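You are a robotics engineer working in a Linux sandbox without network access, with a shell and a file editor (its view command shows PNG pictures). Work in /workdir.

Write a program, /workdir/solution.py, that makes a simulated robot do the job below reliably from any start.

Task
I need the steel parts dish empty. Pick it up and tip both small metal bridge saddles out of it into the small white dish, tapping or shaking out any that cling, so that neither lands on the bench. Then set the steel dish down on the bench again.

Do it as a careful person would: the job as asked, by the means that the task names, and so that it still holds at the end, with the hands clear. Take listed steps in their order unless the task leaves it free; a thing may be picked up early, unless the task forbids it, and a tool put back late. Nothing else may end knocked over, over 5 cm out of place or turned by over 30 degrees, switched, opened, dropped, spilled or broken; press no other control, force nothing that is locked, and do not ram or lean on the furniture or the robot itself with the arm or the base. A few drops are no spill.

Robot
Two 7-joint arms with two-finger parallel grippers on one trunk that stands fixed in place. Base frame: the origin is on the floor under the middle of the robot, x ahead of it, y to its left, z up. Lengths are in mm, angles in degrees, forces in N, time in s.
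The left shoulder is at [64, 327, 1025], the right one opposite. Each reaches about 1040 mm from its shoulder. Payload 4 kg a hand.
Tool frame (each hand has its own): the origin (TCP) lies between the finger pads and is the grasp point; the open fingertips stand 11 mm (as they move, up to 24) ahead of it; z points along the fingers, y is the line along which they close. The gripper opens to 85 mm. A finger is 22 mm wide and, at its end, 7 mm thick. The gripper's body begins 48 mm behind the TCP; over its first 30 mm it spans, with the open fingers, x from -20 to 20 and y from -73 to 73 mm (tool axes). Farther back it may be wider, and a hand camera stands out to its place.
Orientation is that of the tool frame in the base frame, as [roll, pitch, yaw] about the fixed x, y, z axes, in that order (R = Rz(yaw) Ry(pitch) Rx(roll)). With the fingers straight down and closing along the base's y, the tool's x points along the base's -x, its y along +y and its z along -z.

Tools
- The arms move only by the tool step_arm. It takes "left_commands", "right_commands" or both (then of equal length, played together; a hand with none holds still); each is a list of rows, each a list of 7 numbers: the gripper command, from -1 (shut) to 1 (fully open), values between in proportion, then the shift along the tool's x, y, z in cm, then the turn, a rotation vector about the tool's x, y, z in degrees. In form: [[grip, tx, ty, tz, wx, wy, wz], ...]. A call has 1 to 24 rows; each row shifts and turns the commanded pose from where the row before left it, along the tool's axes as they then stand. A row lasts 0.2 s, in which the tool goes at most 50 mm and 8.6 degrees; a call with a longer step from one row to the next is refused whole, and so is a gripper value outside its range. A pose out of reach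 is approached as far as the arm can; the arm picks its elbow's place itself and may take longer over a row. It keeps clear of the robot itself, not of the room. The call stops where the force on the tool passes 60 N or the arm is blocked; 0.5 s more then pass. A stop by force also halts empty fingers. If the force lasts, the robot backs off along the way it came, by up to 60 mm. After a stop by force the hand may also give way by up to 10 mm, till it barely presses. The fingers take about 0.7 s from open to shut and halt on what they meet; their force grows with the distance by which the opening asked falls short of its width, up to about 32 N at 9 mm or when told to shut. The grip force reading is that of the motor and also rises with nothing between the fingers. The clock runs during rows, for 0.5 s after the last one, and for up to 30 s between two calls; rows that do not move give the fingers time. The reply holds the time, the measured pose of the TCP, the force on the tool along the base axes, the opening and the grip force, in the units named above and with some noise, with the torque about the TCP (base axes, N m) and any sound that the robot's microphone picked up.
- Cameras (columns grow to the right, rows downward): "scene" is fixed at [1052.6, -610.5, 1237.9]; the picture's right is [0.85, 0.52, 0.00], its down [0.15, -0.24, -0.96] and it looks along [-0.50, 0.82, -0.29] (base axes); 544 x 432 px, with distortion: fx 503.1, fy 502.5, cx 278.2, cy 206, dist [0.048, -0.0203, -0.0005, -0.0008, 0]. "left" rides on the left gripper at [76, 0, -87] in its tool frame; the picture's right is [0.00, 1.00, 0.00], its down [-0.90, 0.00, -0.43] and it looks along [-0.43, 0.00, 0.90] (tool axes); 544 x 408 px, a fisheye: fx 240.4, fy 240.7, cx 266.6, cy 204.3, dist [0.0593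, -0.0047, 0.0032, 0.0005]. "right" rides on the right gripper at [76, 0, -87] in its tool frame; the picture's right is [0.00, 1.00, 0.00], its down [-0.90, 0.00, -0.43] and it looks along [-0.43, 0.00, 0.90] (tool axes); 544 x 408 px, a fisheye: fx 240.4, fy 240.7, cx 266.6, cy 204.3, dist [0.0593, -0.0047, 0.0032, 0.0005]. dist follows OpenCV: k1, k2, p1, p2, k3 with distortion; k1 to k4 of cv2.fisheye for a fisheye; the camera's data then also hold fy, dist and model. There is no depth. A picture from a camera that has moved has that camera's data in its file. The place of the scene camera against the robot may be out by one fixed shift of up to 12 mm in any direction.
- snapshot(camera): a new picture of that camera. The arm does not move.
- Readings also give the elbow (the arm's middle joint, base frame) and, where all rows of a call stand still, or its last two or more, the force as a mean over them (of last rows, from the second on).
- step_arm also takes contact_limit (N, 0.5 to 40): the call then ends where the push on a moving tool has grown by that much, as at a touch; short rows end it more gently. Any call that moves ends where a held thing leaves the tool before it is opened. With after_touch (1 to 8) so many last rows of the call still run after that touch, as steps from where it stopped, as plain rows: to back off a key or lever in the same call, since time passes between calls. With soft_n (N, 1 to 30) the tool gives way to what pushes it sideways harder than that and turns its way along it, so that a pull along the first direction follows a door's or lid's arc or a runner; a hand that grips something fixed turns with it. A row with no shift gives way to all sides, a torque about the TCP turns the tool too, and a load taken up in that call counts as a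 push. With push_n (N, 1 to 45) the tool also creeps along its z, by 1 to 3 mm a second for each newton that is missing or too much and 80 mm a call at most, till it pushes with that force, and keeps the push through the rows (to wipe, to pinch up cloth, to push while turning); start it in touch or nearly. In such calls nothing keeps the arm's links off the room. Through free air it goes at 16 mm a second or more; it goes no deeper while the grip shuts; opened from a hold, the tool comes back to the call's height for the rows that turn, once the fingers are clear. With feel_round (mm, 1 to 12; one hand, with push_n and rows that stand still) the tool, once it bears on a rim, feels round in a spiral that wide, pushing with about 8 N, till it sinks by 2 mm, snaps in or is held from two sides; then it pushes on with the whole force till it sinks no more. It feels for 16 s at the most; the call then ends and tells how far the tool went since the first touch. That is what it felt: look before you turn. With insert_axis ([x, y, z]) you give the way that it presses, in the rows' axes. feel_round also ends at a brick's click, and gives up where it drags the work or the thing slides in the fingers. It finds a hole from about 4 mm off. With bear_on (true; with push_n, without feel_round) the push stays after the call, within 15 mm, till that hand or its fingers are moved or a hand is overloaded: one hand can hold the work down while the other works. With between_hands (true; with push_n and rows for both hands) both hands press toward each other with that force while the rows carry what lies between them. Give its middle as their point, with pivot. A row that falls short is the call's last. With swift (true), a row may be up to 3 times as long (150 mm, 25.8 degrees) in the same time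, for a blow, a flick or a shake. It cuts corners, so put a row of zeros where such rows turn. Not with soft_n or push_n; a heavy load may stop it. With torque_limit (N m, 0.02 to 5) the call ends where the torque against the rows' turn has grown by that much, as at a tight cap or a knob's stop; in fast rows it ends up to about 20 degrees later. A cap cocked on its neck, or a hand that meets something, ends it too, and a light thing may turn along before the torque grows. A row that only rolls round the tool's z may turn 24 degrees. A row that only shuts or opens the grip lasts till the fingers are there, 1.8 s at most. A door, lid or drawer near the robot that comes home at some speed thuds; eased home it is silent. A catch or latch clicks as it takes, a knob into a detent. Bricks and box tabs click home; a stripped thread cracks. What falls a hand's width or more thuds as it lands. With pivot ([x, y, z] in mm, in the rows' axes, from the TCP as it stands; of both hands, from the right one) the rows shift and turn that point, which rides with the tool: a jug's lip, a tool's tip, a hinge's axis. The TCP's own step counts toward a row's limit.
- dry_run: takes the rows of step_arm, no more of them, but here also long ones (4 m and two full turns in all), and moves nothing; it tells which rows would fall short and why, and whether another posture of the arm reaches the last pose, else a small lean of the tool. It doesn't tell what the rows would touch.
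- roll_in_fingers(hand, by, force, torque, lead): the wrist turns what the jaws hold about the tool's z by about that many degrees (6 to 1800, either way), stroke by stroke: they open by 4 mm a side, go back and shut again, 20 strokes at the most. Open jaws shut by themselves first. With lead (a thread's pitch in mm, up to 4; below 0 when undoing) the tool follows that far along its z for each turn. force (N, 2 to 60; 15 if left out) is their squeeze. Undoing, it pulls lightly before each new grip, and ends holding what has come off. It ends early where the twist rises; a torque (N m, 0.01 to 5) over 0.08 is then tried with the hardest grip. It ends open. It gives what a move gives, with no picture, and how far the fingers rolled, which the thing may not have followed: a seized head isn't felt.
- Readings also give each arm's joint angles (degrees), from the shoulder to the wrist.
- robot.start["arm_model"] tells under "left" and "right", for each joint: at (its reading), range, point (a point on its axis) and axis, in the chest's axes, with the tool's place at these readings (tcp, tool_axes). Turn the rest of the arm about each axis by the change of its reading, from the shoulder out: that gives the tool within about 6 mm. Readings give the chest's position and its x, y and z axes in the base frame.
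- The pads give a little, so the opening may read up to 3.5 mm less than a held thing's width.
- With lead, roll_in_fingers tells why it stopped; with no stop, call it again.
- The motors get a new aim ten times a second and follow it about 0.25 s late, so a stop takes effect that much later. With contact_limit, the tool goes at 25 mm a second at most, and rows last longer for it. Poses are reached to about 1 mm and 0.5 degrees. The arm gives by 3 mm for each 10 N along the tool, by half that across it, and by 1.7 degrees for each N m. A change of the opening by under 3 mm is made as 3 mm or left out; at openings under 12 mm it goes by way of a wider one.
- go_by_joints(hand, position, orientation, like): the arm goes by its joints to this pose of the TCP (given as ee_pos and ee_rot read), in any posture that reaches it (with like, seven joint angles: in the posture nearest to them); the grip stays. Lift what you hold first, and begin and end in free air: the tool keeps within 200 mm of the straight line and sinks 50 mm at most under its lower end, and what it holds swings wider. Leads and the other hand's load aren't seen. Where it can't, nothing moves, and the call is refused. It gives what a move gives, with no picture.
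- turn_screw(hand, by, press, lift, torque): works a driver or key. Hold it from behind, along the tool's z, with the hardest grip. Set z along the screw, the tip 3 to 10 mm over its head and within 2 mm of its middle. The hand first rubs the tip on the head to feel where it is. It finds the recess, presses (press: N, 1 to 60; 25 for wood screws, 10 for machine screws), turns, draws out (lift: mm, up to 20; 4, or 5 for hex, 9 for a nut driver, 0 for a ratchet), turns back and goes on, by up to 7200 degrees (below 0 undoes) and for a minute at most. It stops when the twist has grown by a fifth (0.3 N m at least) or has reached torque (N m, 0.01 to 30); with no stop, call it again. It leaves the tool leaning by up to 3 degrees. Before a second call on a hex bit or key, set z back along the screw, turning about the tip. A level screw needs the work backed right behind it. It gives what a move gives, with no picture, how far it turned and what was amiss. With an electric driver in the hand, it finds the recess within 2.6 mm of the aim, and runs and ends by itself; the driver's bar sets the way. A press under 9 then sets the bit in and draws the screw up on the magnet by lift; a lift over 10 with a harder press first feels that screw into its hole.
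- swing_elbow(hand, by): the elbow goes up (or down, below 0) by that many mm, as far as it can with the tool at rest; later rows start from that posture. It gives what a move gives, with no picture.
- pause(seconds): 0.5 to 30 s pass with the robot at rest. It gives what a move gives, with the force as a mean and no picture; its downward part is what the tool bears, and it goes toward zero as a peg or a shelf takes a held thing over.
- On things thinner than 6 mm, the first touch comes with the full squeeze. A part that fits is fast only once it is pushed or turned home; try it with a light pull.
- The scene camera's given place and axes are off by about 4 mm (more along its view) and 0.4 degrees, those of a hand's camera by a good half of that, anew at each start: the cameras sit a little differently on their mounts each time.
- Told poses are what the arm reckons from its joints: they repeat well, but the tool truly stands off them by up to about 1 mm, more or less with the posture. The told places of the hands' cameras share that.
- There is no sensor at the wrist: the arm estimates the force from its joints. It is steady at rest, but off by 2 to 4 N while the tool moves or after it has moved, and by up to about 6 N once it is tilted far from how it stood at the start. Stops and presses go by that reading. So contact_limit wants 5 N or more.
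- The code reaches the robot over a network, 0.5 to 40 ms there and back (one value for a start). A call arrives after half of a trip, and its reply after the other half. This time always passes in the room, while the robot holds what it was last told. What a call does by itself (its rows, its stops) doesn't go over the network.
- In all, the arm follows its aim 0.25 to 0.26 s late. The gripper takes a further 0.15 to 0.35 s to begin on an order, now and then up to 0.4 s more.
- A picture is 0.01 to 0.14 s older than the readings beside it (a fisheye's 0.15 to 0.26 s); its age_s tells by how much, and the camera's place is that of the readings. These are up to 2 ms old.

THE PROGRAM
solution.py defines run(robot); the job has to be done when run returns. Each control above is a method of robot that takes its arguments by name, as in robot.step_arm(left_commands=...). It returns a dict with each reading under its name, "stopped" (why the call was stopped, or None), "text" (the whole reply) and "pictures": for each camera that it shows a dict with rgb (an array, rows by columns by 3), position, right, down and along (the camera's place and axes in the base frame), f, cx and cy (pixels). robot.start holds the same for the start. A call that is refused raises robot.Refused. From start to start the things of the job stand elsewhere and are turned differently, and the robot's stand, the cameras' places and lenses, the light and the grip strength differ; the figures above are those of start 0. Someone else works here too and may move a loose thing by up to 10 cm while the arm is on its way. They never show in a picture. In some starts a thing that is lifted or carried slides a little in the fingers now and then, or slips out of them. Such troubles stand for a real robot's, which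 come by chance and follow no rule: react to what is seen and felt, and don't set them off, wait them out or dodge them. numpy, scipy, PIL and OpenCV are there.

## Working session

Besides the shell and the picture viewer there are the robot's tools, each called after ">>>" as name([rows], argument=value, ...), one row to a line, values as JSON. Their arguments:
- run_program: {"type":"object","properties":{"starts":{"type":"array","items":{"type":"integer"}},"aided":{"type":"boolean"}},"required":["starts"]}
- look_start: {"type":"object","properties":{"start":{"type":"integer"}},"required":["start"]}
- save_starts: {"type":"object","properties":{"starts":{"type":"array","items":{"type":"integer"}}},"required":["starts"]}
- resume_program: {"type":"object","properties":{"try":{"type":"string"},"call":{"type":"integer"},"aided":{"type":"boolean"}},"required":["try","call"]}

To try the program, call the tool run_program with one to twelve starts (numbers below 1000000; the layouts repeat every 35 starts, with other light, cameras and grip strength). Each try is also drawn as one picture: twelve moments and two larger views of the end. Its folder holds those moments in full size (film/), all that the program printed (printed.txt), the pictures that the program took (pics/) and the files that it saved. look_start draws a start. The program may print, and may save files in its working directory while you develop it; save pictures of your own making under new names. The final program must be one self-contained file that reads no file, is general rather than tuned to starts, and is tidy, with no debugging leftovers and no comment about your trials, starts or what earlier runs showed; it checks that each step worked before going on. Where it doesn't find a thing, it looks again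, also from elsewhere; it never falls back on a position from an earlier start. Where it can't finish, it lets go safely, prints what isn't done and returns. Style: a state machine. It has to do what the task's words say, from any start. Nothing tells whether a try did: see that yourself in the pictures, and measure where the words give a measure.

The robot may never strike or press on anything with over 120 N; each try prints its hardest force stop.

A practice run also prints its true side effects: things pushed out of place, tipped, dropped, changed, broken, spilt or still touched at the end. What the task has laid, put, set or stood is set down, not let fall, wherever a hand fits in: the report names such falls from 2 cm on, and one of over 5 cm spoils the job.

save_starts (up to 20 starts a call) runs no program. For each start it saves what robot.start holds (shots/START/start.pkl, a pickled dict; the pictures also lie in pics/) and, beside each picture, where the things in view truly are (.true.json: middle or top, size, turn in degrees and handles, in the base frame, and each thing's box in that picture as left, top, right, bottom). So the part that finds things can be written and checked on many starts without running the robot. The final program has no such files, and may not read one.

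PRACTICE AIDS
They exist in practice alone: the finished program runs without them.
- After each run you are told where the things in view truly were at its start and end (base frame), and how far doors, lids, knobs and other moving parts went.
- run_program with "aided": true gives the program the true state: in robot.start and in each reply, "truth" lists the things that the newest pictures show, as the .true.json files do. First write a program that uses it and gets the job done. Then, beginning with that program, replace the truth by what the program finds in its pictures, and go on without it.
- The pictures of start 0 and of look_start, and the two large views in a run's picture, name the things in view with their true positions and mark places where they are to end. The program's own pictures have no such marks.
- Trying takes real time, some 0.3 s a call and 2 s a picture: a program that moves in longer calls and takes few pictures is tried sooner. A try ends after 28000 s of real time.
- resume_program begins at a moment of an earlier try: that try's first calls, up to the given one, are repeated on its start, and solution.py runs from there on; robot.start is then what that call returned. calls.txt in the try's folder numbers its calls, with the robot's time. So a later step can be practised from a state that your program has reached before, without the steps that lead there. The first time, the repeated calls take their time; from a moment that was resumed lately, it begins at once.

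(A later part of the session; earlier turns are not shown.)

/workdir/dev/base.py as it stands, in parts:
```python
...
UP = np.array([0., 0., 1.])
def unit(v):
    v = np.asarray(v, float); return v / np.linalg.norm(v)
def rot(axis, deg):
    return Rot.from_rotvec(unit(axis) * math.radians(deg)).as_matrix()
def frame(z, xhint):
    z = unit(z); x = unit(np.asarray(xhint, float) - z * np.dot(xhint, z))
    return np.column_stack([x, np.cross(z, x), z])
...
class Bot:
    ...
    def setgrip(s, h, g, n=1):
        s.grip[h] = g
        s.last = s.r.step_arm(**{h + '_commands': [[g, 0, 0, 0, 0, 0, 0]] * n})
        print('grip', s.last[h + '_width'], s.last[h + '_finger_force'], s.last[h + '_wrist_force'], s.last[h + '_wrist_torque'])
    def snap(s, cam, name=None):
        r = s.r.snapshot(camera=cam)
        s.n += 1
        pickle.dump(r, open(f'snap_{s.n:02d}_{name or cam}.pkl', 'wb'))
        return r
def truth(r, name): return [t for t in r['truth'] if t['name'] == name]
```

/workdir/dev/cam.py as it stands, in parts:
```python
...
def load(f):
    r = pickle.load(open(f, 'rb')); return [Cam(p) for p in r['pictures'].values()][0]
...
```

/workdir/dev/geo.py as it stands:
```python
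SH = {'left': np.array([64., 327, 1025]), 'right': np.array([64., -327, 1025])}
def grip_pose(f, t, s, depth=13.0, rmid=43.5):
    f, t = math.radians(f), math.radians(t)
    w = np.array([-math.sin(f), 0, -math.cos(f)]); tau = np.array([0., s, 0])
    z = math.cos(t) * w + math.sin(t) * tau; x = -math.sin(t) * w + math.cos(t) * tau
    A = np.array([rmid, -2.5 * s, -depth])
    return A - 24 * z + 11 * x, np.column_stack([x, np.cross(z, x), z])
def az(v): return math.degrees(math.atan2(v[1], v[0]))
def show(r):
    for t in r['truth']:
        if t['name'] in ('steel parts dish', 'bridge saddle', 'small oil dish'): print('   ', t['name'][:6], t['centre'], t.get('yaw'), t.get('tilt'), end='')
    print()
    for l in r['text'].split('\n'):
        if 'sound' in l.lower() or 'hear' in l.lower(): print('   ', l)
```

>>> run_program(starts=[21], aided=true)

```text
start 21: the program ran to its end; ended at 175 s after 133 calls; force stops 0; side effects: none; picture: runs/005_start21/film.png
truly, at the start (base frame, mm): steel parts dish middle [800.0, -50.0, 865.0], turned -90.0 degrees; small oil dish middle [691.0, 167.0, 864.0], turned 128.0 degrees; bridge saddle middle [800.0, -65.0, 867.0], turned -90.0 degrees; bridge saddle middle [800.0, -35.0, 867.0], turned -90.0 degrees
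truly, at the end (base frame, mm): steel parts dish middle [805.0, -58.0, 865.0], turned -96.0 degrees; small oil dish middle [691.0, 167.0, 864.0], turned 128.0 degrees; bridge saddle middle [803.0, -72.0, 867.0], turned -95.0 degrees; bridge saddle middle [801.0, -47.0, 867.0], turned -95.0 degrees; electric guitar middle [1102.0, 90.0, 885.0], turned -90.0 degrees; grey ruled work mat middle [1085.0, 0.0, 854.0], turned -90.0 degrees; truss rod wrench middle [1036.0, 144.0, 858.0], turned -90.0 degrees; shim packet middle [1145.0, 34.0, 858.0], turned -70.0 degrees
truly, parts that move: felt polishing wheel turns from 0 (shut) to 360 (open) degrees: -0 at the start, -0 to -0 on the way, -0 at the end
29, 0.22] w 12.9 0.1
  now 4.771063339125464
grip 5.9 27.0 [4.8, 0.0, 3.4] [0.27, 0.32, -0.1]
right t 151.1 err [-2.4  0.7 -2. ] 0.84 q [24.5, 46.2, 14.7, 83.2, -69.2, 12.2, 46.5] F [0.5, 2.0, -3.3] [-0.27, -0.08, -0.23] w 5.5 26.3
    steel  [799.0, -54.0, 879.0] -86.0 7    small  [691.0, 167.0, 864.0] 128.0 0    bridge [799.0, -68.0, 883.0] -85.0 7    bridge [794.0, -44.0, 879.0] -85.0 7
  width None rise [-2.4  0.7 20. ]
right t 155.0 err [ 0.5 -1.   2.2] 0.74 q [16.9, 47.7, 2.7, 83.7, -74.3, 5.9, 56.6] F [2.2, -2.2, 0.9] [0.17, 0.2, 0.22] w 5.5 26.8
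grip 18.9 0.0 [2.2, -0.3, -0.8] [0.02, 0.21, 0.2]
right t 158.5 err [-0.2  2.1 -2.5] 0.58 q [24.1, 45.5, 16.1, 82.5, -67.8, 14.6, 45.1] F [1.0, -0.4, -0.5] [0.14, 0.16, 0.08] w 18.9 0.1
    steel  [802.0, -54.0, 865.0] -86.0 0    small  [691.0, 167.0, 864.0] 128.0 0    bridge [802.0, -69.0, 867.0] -85.0 0    bridge [796.0, -44.0, 867.0] -85.0 0
=== f 20 t 5 back 1
grip 18.9 0.0 [0.5, -0.9, -0.8] [0.15, 0.02, 0.09]
right t 161.7 err [-0.1  0.   0.6] 0.26 q [39.8, 58.1, 57.4, 56.7, -55.3, 66.2, -48.8] F [2.7, 1.2, 0.0] [-0.11, 0.51, 0.03] w 18.9 0.1
right t 162.8 err [ 0.5  0.2 -0.9] 0.13 q [39.4, 60.8, 56.8, 56.5, -57.0, 64.3, -48.2] F [1.1, -0.1, -0.2] [0.15, 0.04, 0.14] w 18.9 0.1
grip 12.9 0.1 [1.1, -0.2, -0.2] [0.16, 0.04, 0.1]
right t 166.3 err [-0.5  0.4  2.4] 0.38 q [39.2, 61.0, 56.1, 56.9, -57.6, 63.4, -47.5] F [0.8, 0.6, 4.0] [0.29, 0.1, 0.12] w 13.3 0.9
touch at [ 1.2  1.6 -5.4] 5.668443666745507
right t 167.0 err [ 0.4  0.1 -0.8] 0.32 q [39.2, 61.3, 56.4, 56.2, -57.0, 63.9, -48.1] F [1.4, 0.3, 3.2] [0.22, 0.22, 0.22] w 13.3 0.7
  now 5.517842050590344
grip 6.3 28.0 [1.6, 3.4, 3.3] [0.22, -0.02, 0.24]
right t 169.4 err [-0.3 -3.5 -2.9] 0.92 q [38.7, 60.4, 57.0, 53.6, -55.5, 66.9, -50.7] F [2.2, 0.6, -4.9] [-0.11, 0.31, 0.09] w 5.2 26.4
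    steel  [805.0, -61.0, 882.0] -96.0 4    small  [691.0, 167.0, 864.0] 128.0 0    bridge [802.0, -75.0, 884.0] -94.0 4    bridge [801.0, -50.0, 883.0] -94.0 4
  width None rise [-0.3 -3.5 19.1]
right t 173.1 err [0.3 0.1 1.8] 0.48 q [39.6, 60.7, 55.9, 56.9, -56.6, 62.8, -48.5] F [1.0, 1.0, -1.8] [-0.29, 0.2, -0.07] w 5.2 26.2
grip 18.9 0.0 [1.9, 1.5, -0.5] [-0.18, 0.31, 0.03]
right t 175.3 err [0.2 0.6 0.4] 0.33 q [39.8, 58.5, 58.0, 56.0, -56.1, 67.0, -49.0] F [1.3, 0.4, -1.2] [0.08, 0.09, 0.07] w 18.9 0.0
    steel  [805.0, -58.0, 865.0] -96.0 0    small  [691.0, 167.0, 864.0] 128.0 0    bridge [803.0, -72.0, 867.0] -95.0 0    bridge [801.0, -47.0, 867.0] -95.0 0
```

```bash
cd /workdir; grep "===\|touch\|now\|steel\|STOP\|^grip [0-9]\.\|rise" runs/005_start21/printed.txt | sed 's/small.*//' | cut -c1-120; ls runs/005_start21/pics/*scene.png
```

```text
=== f 20 t 40 back 1
touch at [ 0.3  2.  -5.3] 5.66664551682056
  now 5.622498628403187
grip 5.5 26.7 [0.7, 1.1, 4.7] [0.05, 0.08, 0.0]
    steel  [800.0, -51.0, 884.0] -90.0 1    
  width None rise [-0.3 -0.1 19.7]
    steel  [801.0, -51.0, 865.0] -90.0 0    
=== f 20 t 40 back 0
touch at [-0.3  1.9 -5.3] 5.631672695637706
  now 5.659030357407752
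grip 5.5 26.5 [2.1, 0.9, 4.3] [0.17, 0.05, 0.11]
    steel  [800.0, -53.0, 882.0] -89.0 1    
  width None rise [-0.7 -2.5 17.4]
    steel  [801.0, -49.0, 865.0] -89.0 0    
=== f 20 t 40 back 3
touch at [ 0.2  1.9 -5.2] 5.545274885367672
  now 4.578389360421929
grip 5.5 26.5 [0.2, 1.7, 1.1] [0.2, -0.05, 0.05]
    steel  [801.0, -51.0, 885.0] -89.0 1    
  width None rise [-0.6 -1.5 20.9]
    steel  [801.0, -50.0, 865.0] -89.0 0    
=== f 20 t 20 back 1
touch at [ 0.9  2.6 -5.4] 5.9616876857593715
  now 5.865095103130442
grip 4.4 25.3 [-1.1, 1.8, 3.9] [0.05, 0.25, 0.23]
    steel  [804.0, -53.0, 884.0] -95.0 1    
  width None rise [ 0.9 -3.8 20.1]
    steel  [804.0, -48.0, 865.0] -94.0 0    
=== f 20 t 30 back 1
touch at [ 0.6  1.5 -5.2] 5.439816292569723
  now 5.453278700446276
grip 5.5 27.0 [-0.9, 1.7, 4.2] [0.02, 0.01, 0.1]
    steel  [806.0, -50.0, 883.0] -99.0 1    
  width None rise [ 0.2 -2.3 18.6]
    steel  [807.0, -48.0, 865.0] -100.0 0    
=== f 20 t 50 back 1
touch at [ 1.1  2.  -5.2] 5.5299822112322365
  now 5.600775120765552
grip 5.5 26.6 [1.7, 0.8, 4.9] [0.34, 0.18, 0.11]
    steel  [803.0, -51.0, 882.0] -95.0 3    
  width None rise [-1.  -1.2 18.5]
    steel  [805.0, -50.0, 865.0] -95.0 0    
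=== f 20 t 58 back 1
STOP stopped in row 8 (right hand): the force on the tool changed by as much as was asked; the commanded pose now lies o
touch at [ 0.6  1.5 -1.2] 1.5347279206267943
  now 0.4007303398042884
grip 5.2 25.8 [2.8, 2.4, 2.1] [0.27, 0.06, -0.05]
    steel  [800.0, -53.0, 884.0] -87.0 4    
  width None rise [ 0.1 -0.9 20.6]
    steel  [801.0, -52.0, 865.0] -88.0 0    
=== f 26 t 45 back 1
touch at [-0.1  2.5 -6. ] 6.485322691932454
  now 6.406349907010209
grip 5.2 26.2 [3.2, 1.0, 5.2] [0.12, 0.36, 0.2]
    steel  [800.0, -55.0, 887.0] -87.0 6    
  width None rise [ 0.3 -1.6 19.6]
    steel  [802.0, -53.0, 865.0] -89.0 0    
=== f 14 t 45 back 1
touch at [ 0.5  1.9 -4.5] 4.838791534365896
  now 4.771063339125464
grip 5.9 27.0 [4.8, 0.0, 3.4] [0.27, 0.32, -0.1]
    steel  [799.0, -54.0, 879.0] -86.0 7    
  width None rise [-2.4  0.7 20. ]
    steel  [802.0, -54.0, 865.0] -86.0 0    
=== f 20 t 5 back 1
touch at [ 1.2  1.6 -5.4] 5.668443666745507
  now 5.517842050590344
grip 6.3 28.0 [1.6, 3.4, 3.3] [0.22, -0.02, 0.24]
    steel  [805.0, -61.0, 882.0] -96.0 4    
  width None rise [-0.3 -3.5 19.1]
    steel  [805.0, -58.0, 865.0] -96.0 0    
runs/005_start21/pics/000_scene.png
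runs/005_start21/pics/109_scene.png
runs/005_start21/pics/155_scene.png
```

```bash
cd /workdir; grep STOP runs/005_start21/printed.txt; python3 - <<'E'
import cv2, numpy as np
a=cv2.imread('runs/005_start21/pics/109_scene.png'); b=cv2.imread('runs/005_start21/pics/155_scene.png'); c=cv2.imread('runs/004_start1/pics/045_scene.png'); d=cv2.imread('runs/003_start1/pics/021_scene.png')
f=lambda x:(255*(cv2.resize(x,(480,640),interpolation=cv2.INTER_CUBIC)/255.)**0.6).astype(np.uint8)
cv2.imwrite('pics/m.png',np.hstack([f(a[190:432,90:272]),f(b[190:432,90:272]),f(c[190:432,190:372]),f(d[170:432,310:506])]))
E
```

```text
STOP stopped in row 8 (right hand): the force on the tool changed by as much as was asked; the commanded pose now lies on the row's line, as far along as the tool got
```

View /workdir/pics/m.png

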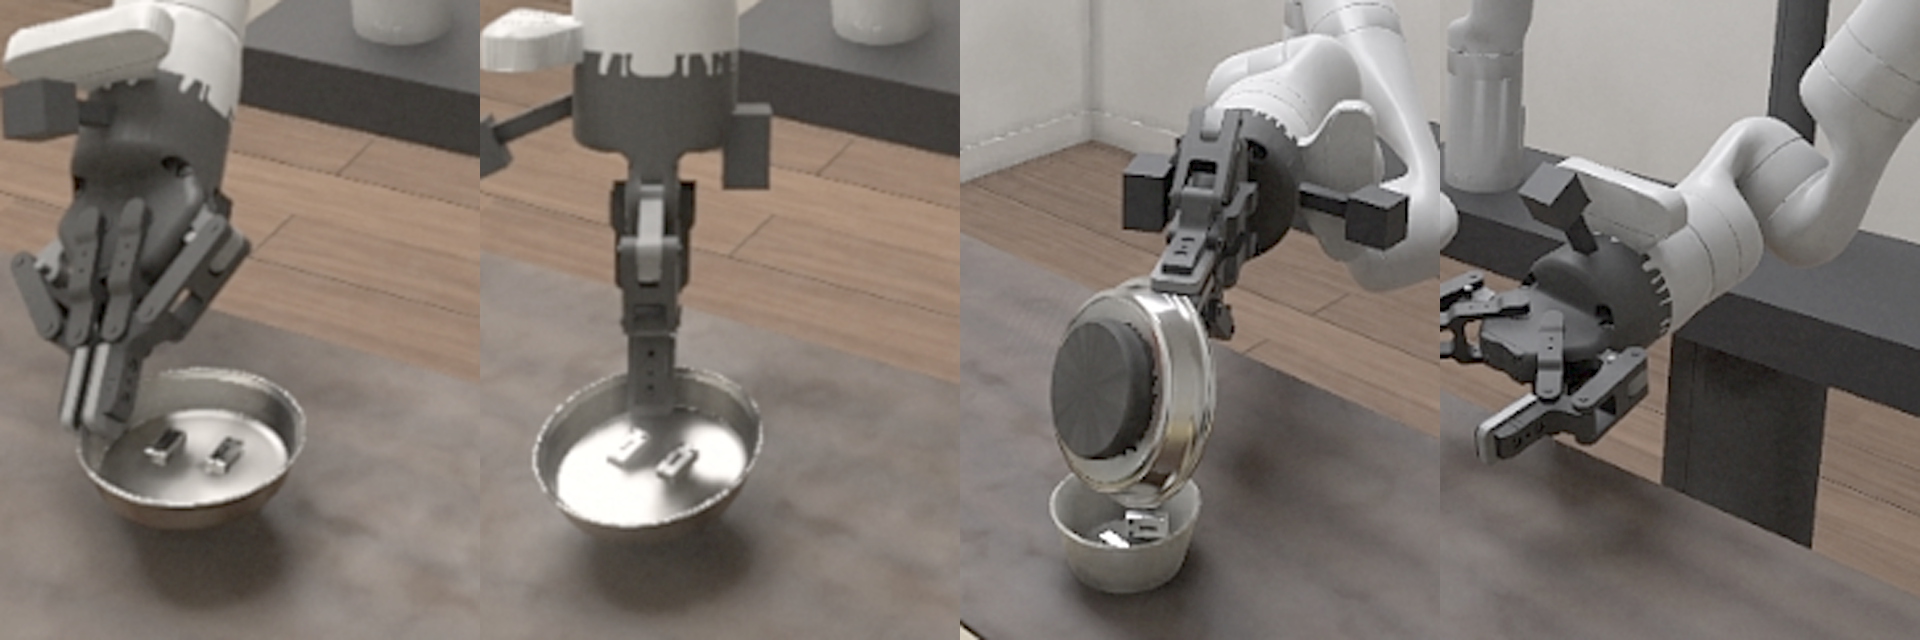

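```bash
cd /workdir; cat > dev/kin.py <<'E'
from scipy.optimize import least_squares
class Kin:
    def __init__(s, start, h):
        m = start['arm_model'][h]; o = np.array(start['chest position'], float)
        s.at = np.array(m['at']); s.rng = np.array(m['range']); s.pt = np.array(m['point']) + o
        s.ax = np.array([unit(a) for a in m['axis']]); s.tcp = np.array(m['tcp']) + o
        s.R0 = Rot.from_matrix(np.array(m['tool_axes']).T).as_matrix(); s.h = h
    def fk(s, q):
        R = np.eye(3); t = np.zeros(3); P = []; A = []
        turns = Rot.from_rotvec(s.ax * np.radians(q - s.at)[:, None]).as_matrix()
        for p, a, Q in zip(s.pt, s.ax, turns):
            P.append(R @ p + t); A.append(R @ a)
            t = t + R @ (p - Q @ p); R = R @ Q
        return R @ s.tcp + t, R @ s.R0, np.array(P), np.array(A)
    def step(s, q, p, R, n=4):
        for _ in range(n):
            x, X, P, A = s.fk(q)
            J = np.vstack([np.cross(A, x - P).T / 1000, A.T * 0.3])
            e = np.r_[(p - x) / 1000, 0.3 * Rot.from_matrix(R @ X.T).as_rotvec()]
            q = q + np.degrees(J.T @ np.linalg.solve(J @ J.T + 1e-5 * np.eye(6), e))
        return q
    def swivel(s, q):
        x, X, P, A = s.fk(q); d = unit(P[5] - P[1]); l = unit(np.cross(UP, d)); u = np.cross(d, l); e = P[3] - P[1]
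        return math.degrees(math.atan2(e @ l, e @ u))
    def ik(s, p, R, swivel, flip):
        best = None
        def res(q):
            x, X, P, A = s.fk(q)
            return np.r_[x - p, 300 * Rot.from_matrix(R @ X.T).as_rotvec(), s.swivel(q) - swivel]
        a = math.degrees(math.atan2(*(p - s.pt[1])[1::-1])) * s.ax[0][2]
        for j5 in (-90, 90):
            for j7 in (-90, 90):
                r = least_squares(res, [a, 45, 0, 70, j5, 30 * flip, j7], max_nfev=40)
                q = (r.x + 180) % 360 - 180
                if r.cost < 1 and q[5] * flip > 0 and q[1] > 0 and q[3] > 0 and abs(q[2]) < 100: return q
E
cat > dev/t1.py <<'E'
robot_start=pickle.load(open('shots/1/start.pkl','rb'))
k=Kin(robot_start,'right'); h='right'
C=np.array([800,-100,879.5]); W=np.array([837,130,878.])
gp,gR=grip_pose(20,40,1)
def tool(c, D): return c + D @ gp, D @ gR
def dish(T, a):
    D = rot([0, 1, 0], -T) if T else np.eye(3)
    return rot(UP, a - az(D @ gR[:, 2])) @ D
q=np.array([33.7, 59.4, 31.7, 51.6, -54.6, 36.1, 9.0])
lip = np.array([-49., 0, 0]); a = az(W - SH[h])
out = dish(110, a) @ [0, 0, 1]; out[2] = 0; out = unit(out)
aim = W - 8 * out + [0, 0, 6]
for T in range(0,121,1):
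    D=dish(T,a); p,R=tool(aim + [0, 0, 35 * max(0, 1 - T / 65)] - D @ lip-[25,12,0], D)
    q=k.step(q,p,R)
    if T%10==5: print(T,q.round(0),round(k.swivel(q)), np.linalg.norm(k.fk(q)[2][5]-k.fk(q)[2][1]).round())
for q in ([22.7, 43.9, 17.8, 86.4, -67.0, 15.2, 33.4],[33.2, 74.2, 79.1, 16.8, -87.4, 57.5, 53.0],[48.2, 71.6, 73.4, 48.9, -102.0, 42.6, 102.3],[63.4, 84.1, 86.8, 77.1, -159.0, 44.9, 161.0],[63.6, 108.2, 116.3, 81.6, -175.0, 46.1, 141.3]): print(round(k.swivel(np.array(q))), k.fk(np.array(q))[2][3].round())
print(k.pt[5]-k.tcp, np.linalg.norm(k.pt[3]-k.pt[1]), np.linalg.norm(k.pt[5]-k.pt[3]))
E
cat dev/base.py dev/geo.py dev/kin.py dev/t1.py | python3
```

```text
5 [ 34.  57.  31.  55. -52.  37.  15.] 25 656.0
15 [ 32.  61.  33.  43. -47.  45.  21.] 28 687.0
25 [ 31.  64.  33.  33. -43.  50.  30.] 28 707.0
35 [ 31.  65.  32.  30. -41.  49.  42.] 27 712.0
45 [ 33.  62.  29.  36. -41.  41.  58.] 24 701.0
55 [ 34.  59.  23.  46. -41.  29.  75.] 18 678.0
65 [ 32.  55.  11.  57. -42.  13.  93.] 8 648.0
75 [ 24.  54. -10.  67. -35.  -5. 108.] -9 616.0
85 [ 18.  55. -24.  75. -20. -22. 110.] -20 585.0
95 [ 16.  58. -27.  82.  -9. -36. 109.] -23 559.0
105 [ 17.  61. -26.  86.  -2. -51. 110.] -23 541.0
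115 [ 20.  65. -23.  88.   2. -64. 113.] -22 533.0
12 [ 332. -222. 1327.]
75 [ 406. -116. 1133.]
67 [ 335.  -38. 1152.]
84 [ 258.   40. 1062.]
122 [250.  20. 888.]
[1.000e-01 0.000e+00 3.095e+02] 420.71279990035976 314.47322620534806
```

```bash
cd /workdir; cat > dev/e4.py <<'E'
KEYS = None
class Bot2(Bot):
    def __init__(s, robot):
        super().__init__(robot); s.cmd = {h: Bot.pose(s, h) for h in ('left', 'right')}
    def pose(s, h): return s.cmd[h]
    def meas(s, h): return Bot.pose(s, h)
    def move(s, h, poses, mm=40, deg=7, **kw):
        rows = s.rows(h, poses, mm, deg)
        for i in range(0, len(rows), 24):
            s.last = s.r.step_arm(**{h + '_commands': rows[i:i + 24]}, **kw)
            s.extra()
            if s.last['stopped']: print('STOP', s.last['stopped']); break
        p, R = s.meas(h)
        e = p - poses[-1][0]; ea = math.degrees(Rot.from_matrix(R.T @ poses[-1][1]).magnitude())
        s.cmd[h] = (p, R) if s.last['stopped'] or ea > 2 or np.linalg.norm(e) > 7 else poses[-1]
        print(h[0], 't', s.last['time_s'], 'err', e.round(1), round(ea, 1), 'q', np.round(s.last[h + '_joint angles']), 'F', s.last[h + '_wrist_force'], 'w', s.last[h + '_width'], s.last[h + '_finger_force'])
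    def extra(s):
        for l in s.last['text'].split('\n'):
            if not l.startswith(('left', 'right', 'time_s', 'chest', 'stopped')): print('  TEXT', l)
    def joints(s, h, p, R, like=None):
        super().joints(h, p, R, like); s.cmd[h] = s.meas(h); s.extra()
LIP = np.array([-49., 0, 0])
class Grip:
    def __init__(s, h, side, t):
        s.h, s.side, s.t = h, side, t
        s.p, s.R = grip_pose(20, t, side, depth=17.5, rmid=42.5)
    def tool(s, c, D): return c + D @ s.p, D @ s.R
    def dish(s, T, a):
        D = rot([0, 1, 0], -T) if T else np.eye(3)
        return rot(UP, a - az(D @ s.R[:, 2])) @ D
    def span(s, pose): return np.linalg.norm(pose[0] - 309.5 * pose[1][:, 2] - SH[s.h])
    def pour(s, W, T):
        a = az(W - SH[s.h]); out = s.dish(90, a)[:, 2]
        D = s.dish(T, a)
        return s.tool(W - 8 * out + UP * np.interp(T, [62, 80], [8, 4]) - D @ LIP, D)
    def carry(s, C, W):
        a0, a1 = az(C - SH[s.h]), az(W - SH[s.h])
        lip0 = C + s.dish(0, a0) @ LIP; lip1 = W - 8 * s.dish(90, a1)[:, 2]
        ps = []
        for u in np.linspace(0, 1, 19):
            T = 62 * max(0, (u - 0.25) / 0.75); D = s.dish(T, a0 + (a1 - a0) * u)
            low = min((D @ (np.array(v) - LIP))[2] for v in ((-42, 0, -20.5), (-30, 0, -29.5)))
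            lip = lip0 + (lip1 - lip0) * u; lip[2] = W[2] + 4.5 - low
            p, R = s.tool(lip - D @ LIP, D)
            while s.span((p, R)) > 712: p = p - unit((p - SH[s.h]) * [1, 1, 0])
            ps.append((p, R))
        return ps
def where(r):
    C = np.array(truth(r, 'steel parts dish')[0]['centre']); C[2] += 14.5
    W = np.array(truth(r, 'small oil dish')[0]['centre']); W[2] = 878
    return C, W
def plan(C, W):
    best = []
    for h in SH:
        for side in (1, -1):
            for t in (35, 40, 45, 50, 55):
                g = Grip(h, side, t); D = g.dish(0, az(C - SH[h]))
                sp = max(g.span(g.tool(C + 35 * UP, D)), g.span(g.pour(W, 62)))
                best.append((max(0, sp - 690) * 1.0 + max(0, t - 40) * 1.0 + abs(t - 40) * 0.1 + sp * 0.01 + (0 if (side == 1) == (h == 'right') else SIDEPEN), sp, g))
    best.sort(key=lambda x: x[0]); return best[0]
SIDEPEN = 5
def inhand(b, h, r, g):
    try:
        p, R = b.meas(h); D = R @ g.R.T; c = p - D @ g.p
        t = truth(r, 'steel parts dish')[0]; cc = np.array(t['centre'])
        print('   tilt', t['tilt'], 'exp', round(math.degrees(math.acos(min(1, D[2, 2])))), 'off', ((cc - c) @ D + [0, 0, 14.5]).round(1), 'saddles', [((np.array(t['centre']) - cc) @ D).round(0) for t in truth(r, 'bridge saddle')], 'white', truth(r, 'small oil dish')[0]['centre'])
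    except IndexError: print('   (not all in view)')
def run(robot):
    b = Bot2(robot)
    C, W = where(robot.start)
    _, sp, g = plan(C, W); h = g.h
    print('PLAN', h, g.side, g.t, round(sp), C, W)
    k = Kin(robot.start, h)
    D0 = g.dish(0, az(C - SH[h])); p, R = g.tool(C, D0)
    a = az(C - SH[h]); fw = rot(UP, a)[:, 0]
    Rl = frame(fw * math.sin(math.radians(40)) - UP * math.cos(math.radians(40)), UP)
    pl = C - 50 * fw + 75 * UP
    q = k.ik(p, R, 0, 1)
    print('like', q)
    b.joints(h, pl + 60 * UP - 40 * fw, Rl, q); show(b.snap(h, 'far'))
    b.move(h, [(pl, Rl)]); r = b.snap(h, 'near'); show(r)
    C2 = np.array(truth(r, 'steel parts dish')[0]['centre']) + 14.5 * UP
    if np.linalg.norm(C2 - C) > 3: print('MOVED steel', C2 - C); C = C2
    D0 = g.dish(0, az(C - SH[h])); p, R = g.tool(C, D0)
    w = D0 @ [-math.sin(math.radians(15)), 0, -math.cos(math.radians(15))]
    b.grip[h] = -0.55
    b.move(h, [(p - 45 * w, R)]); r = b.snap(h, 'pre'); show(r)
    C2 = np.array(truth(r, 'steel parts dish')[0]['centre']) + 14.5 * UP
    if np.linalg.norm(C2 - C) > 3:
        print('MOVED steel late', C2 - C); C = C2
        D0 = g.dish(0, az(C - SH[h])); p, R = g.tool(C, D0); b.move(h, [(p - 45 * w, R)])
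    b.move(h, [(p - 6 * w, R)], mm=10)
    b.setgrip(h, -0.7)
    b.move(h, [(p + 7 * w, R)], mm=1.5, contact_limit=5)
    p1 = b.meas(h)[0]; print('touch', (p1 - p) @ w)
    p = p + w * ((p1 - p) @ w - 0.7)
    b.move(h, [(p, R)])
    b.setgrip(h, -1)
    b.move(h, [(p + 15 * UP, R)], mm=8)
    r = b.snap(h, 'lift'); inhand(b, h, r, g); b.snap('scene', 'lift_scene'); 
    C_, W2 = where(b.r.snapshot(camera='scene')) if 0 else (None, W)
    ws = truth(r, 'small oil dish')
    if ws:
        W2 = np.array(ws[0]['centre']); W2[2] = 878
        if np.linalg.norm(W2 - W) > 3: print('MOVED white', W2 - W); W = W2
    path = g.carry(C, W)
    b.move(h, path[:10], mm=30); inhand(b, h, b.last, g)
    b.move(h, path[10:], mm=30)
    r = b.snap(h, 'T62'); inhand(b, h, r, g)
    ws = truth(r, 'small oil dish')
    if ws:
        W2 = np.array(ws[0]['centre']); W2[2] = 878
        if np.linalg.norm(W2 - W) > 3: print('MOVED white late', W2 - W); W = W2; b.move(h, [g.pour(W, 62)], mm=15)
    T0 = 62
    for T in (74, 86, 98, 110):
        b.move(h, [g.pour(W, x) for x in np.linspace(T0, T, 5)[1:]]); T0 = T
        r = b.snap(h, 'T%d' % T) if T in (98, 110) else b.last; inhand(b, h, r, g)
    b.move(h, [g.pour(W, x) for x in np.linspace(110, 62, 9)[1:]])
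    b.snap(h, 'back62')
    b.move(h, g.carry(C, W)[::-1], mm=30); inhand(b, h, b.last, g)
    b.move(h, [(p + 6 * UP, R)], mm=10)
    b.move(h, [(p, R)], mm=2, contact_limit=8)
    b.setgrip(h, -0.55)
    b.move(h, [(p - 45 * w, R), (pl, Rl)], mm=15)
    show(b.snap(h, 'end_steel'))
    fw = rot(UP, az(W - SH[h]))[:, 0]
    Rl = frame(fw * math.sin(math.radians(50)) - UP * math.cos(math.radians(50)), UP)
    b.grip[h] = 1
    b.move(h, [(W - 40 * fw + 55 * UP, Rl)])
    r = b.snap(h, 'end_white'); show(r)
    print('RESULT', [(np.array(t['centre']) - W).round(0) for t in truth(r, 'bridge saddle')])
E
cat dev/base.py dev/geo.py dev/kin.py dev/e4.py > solution.py
```

```text
(no output)
```

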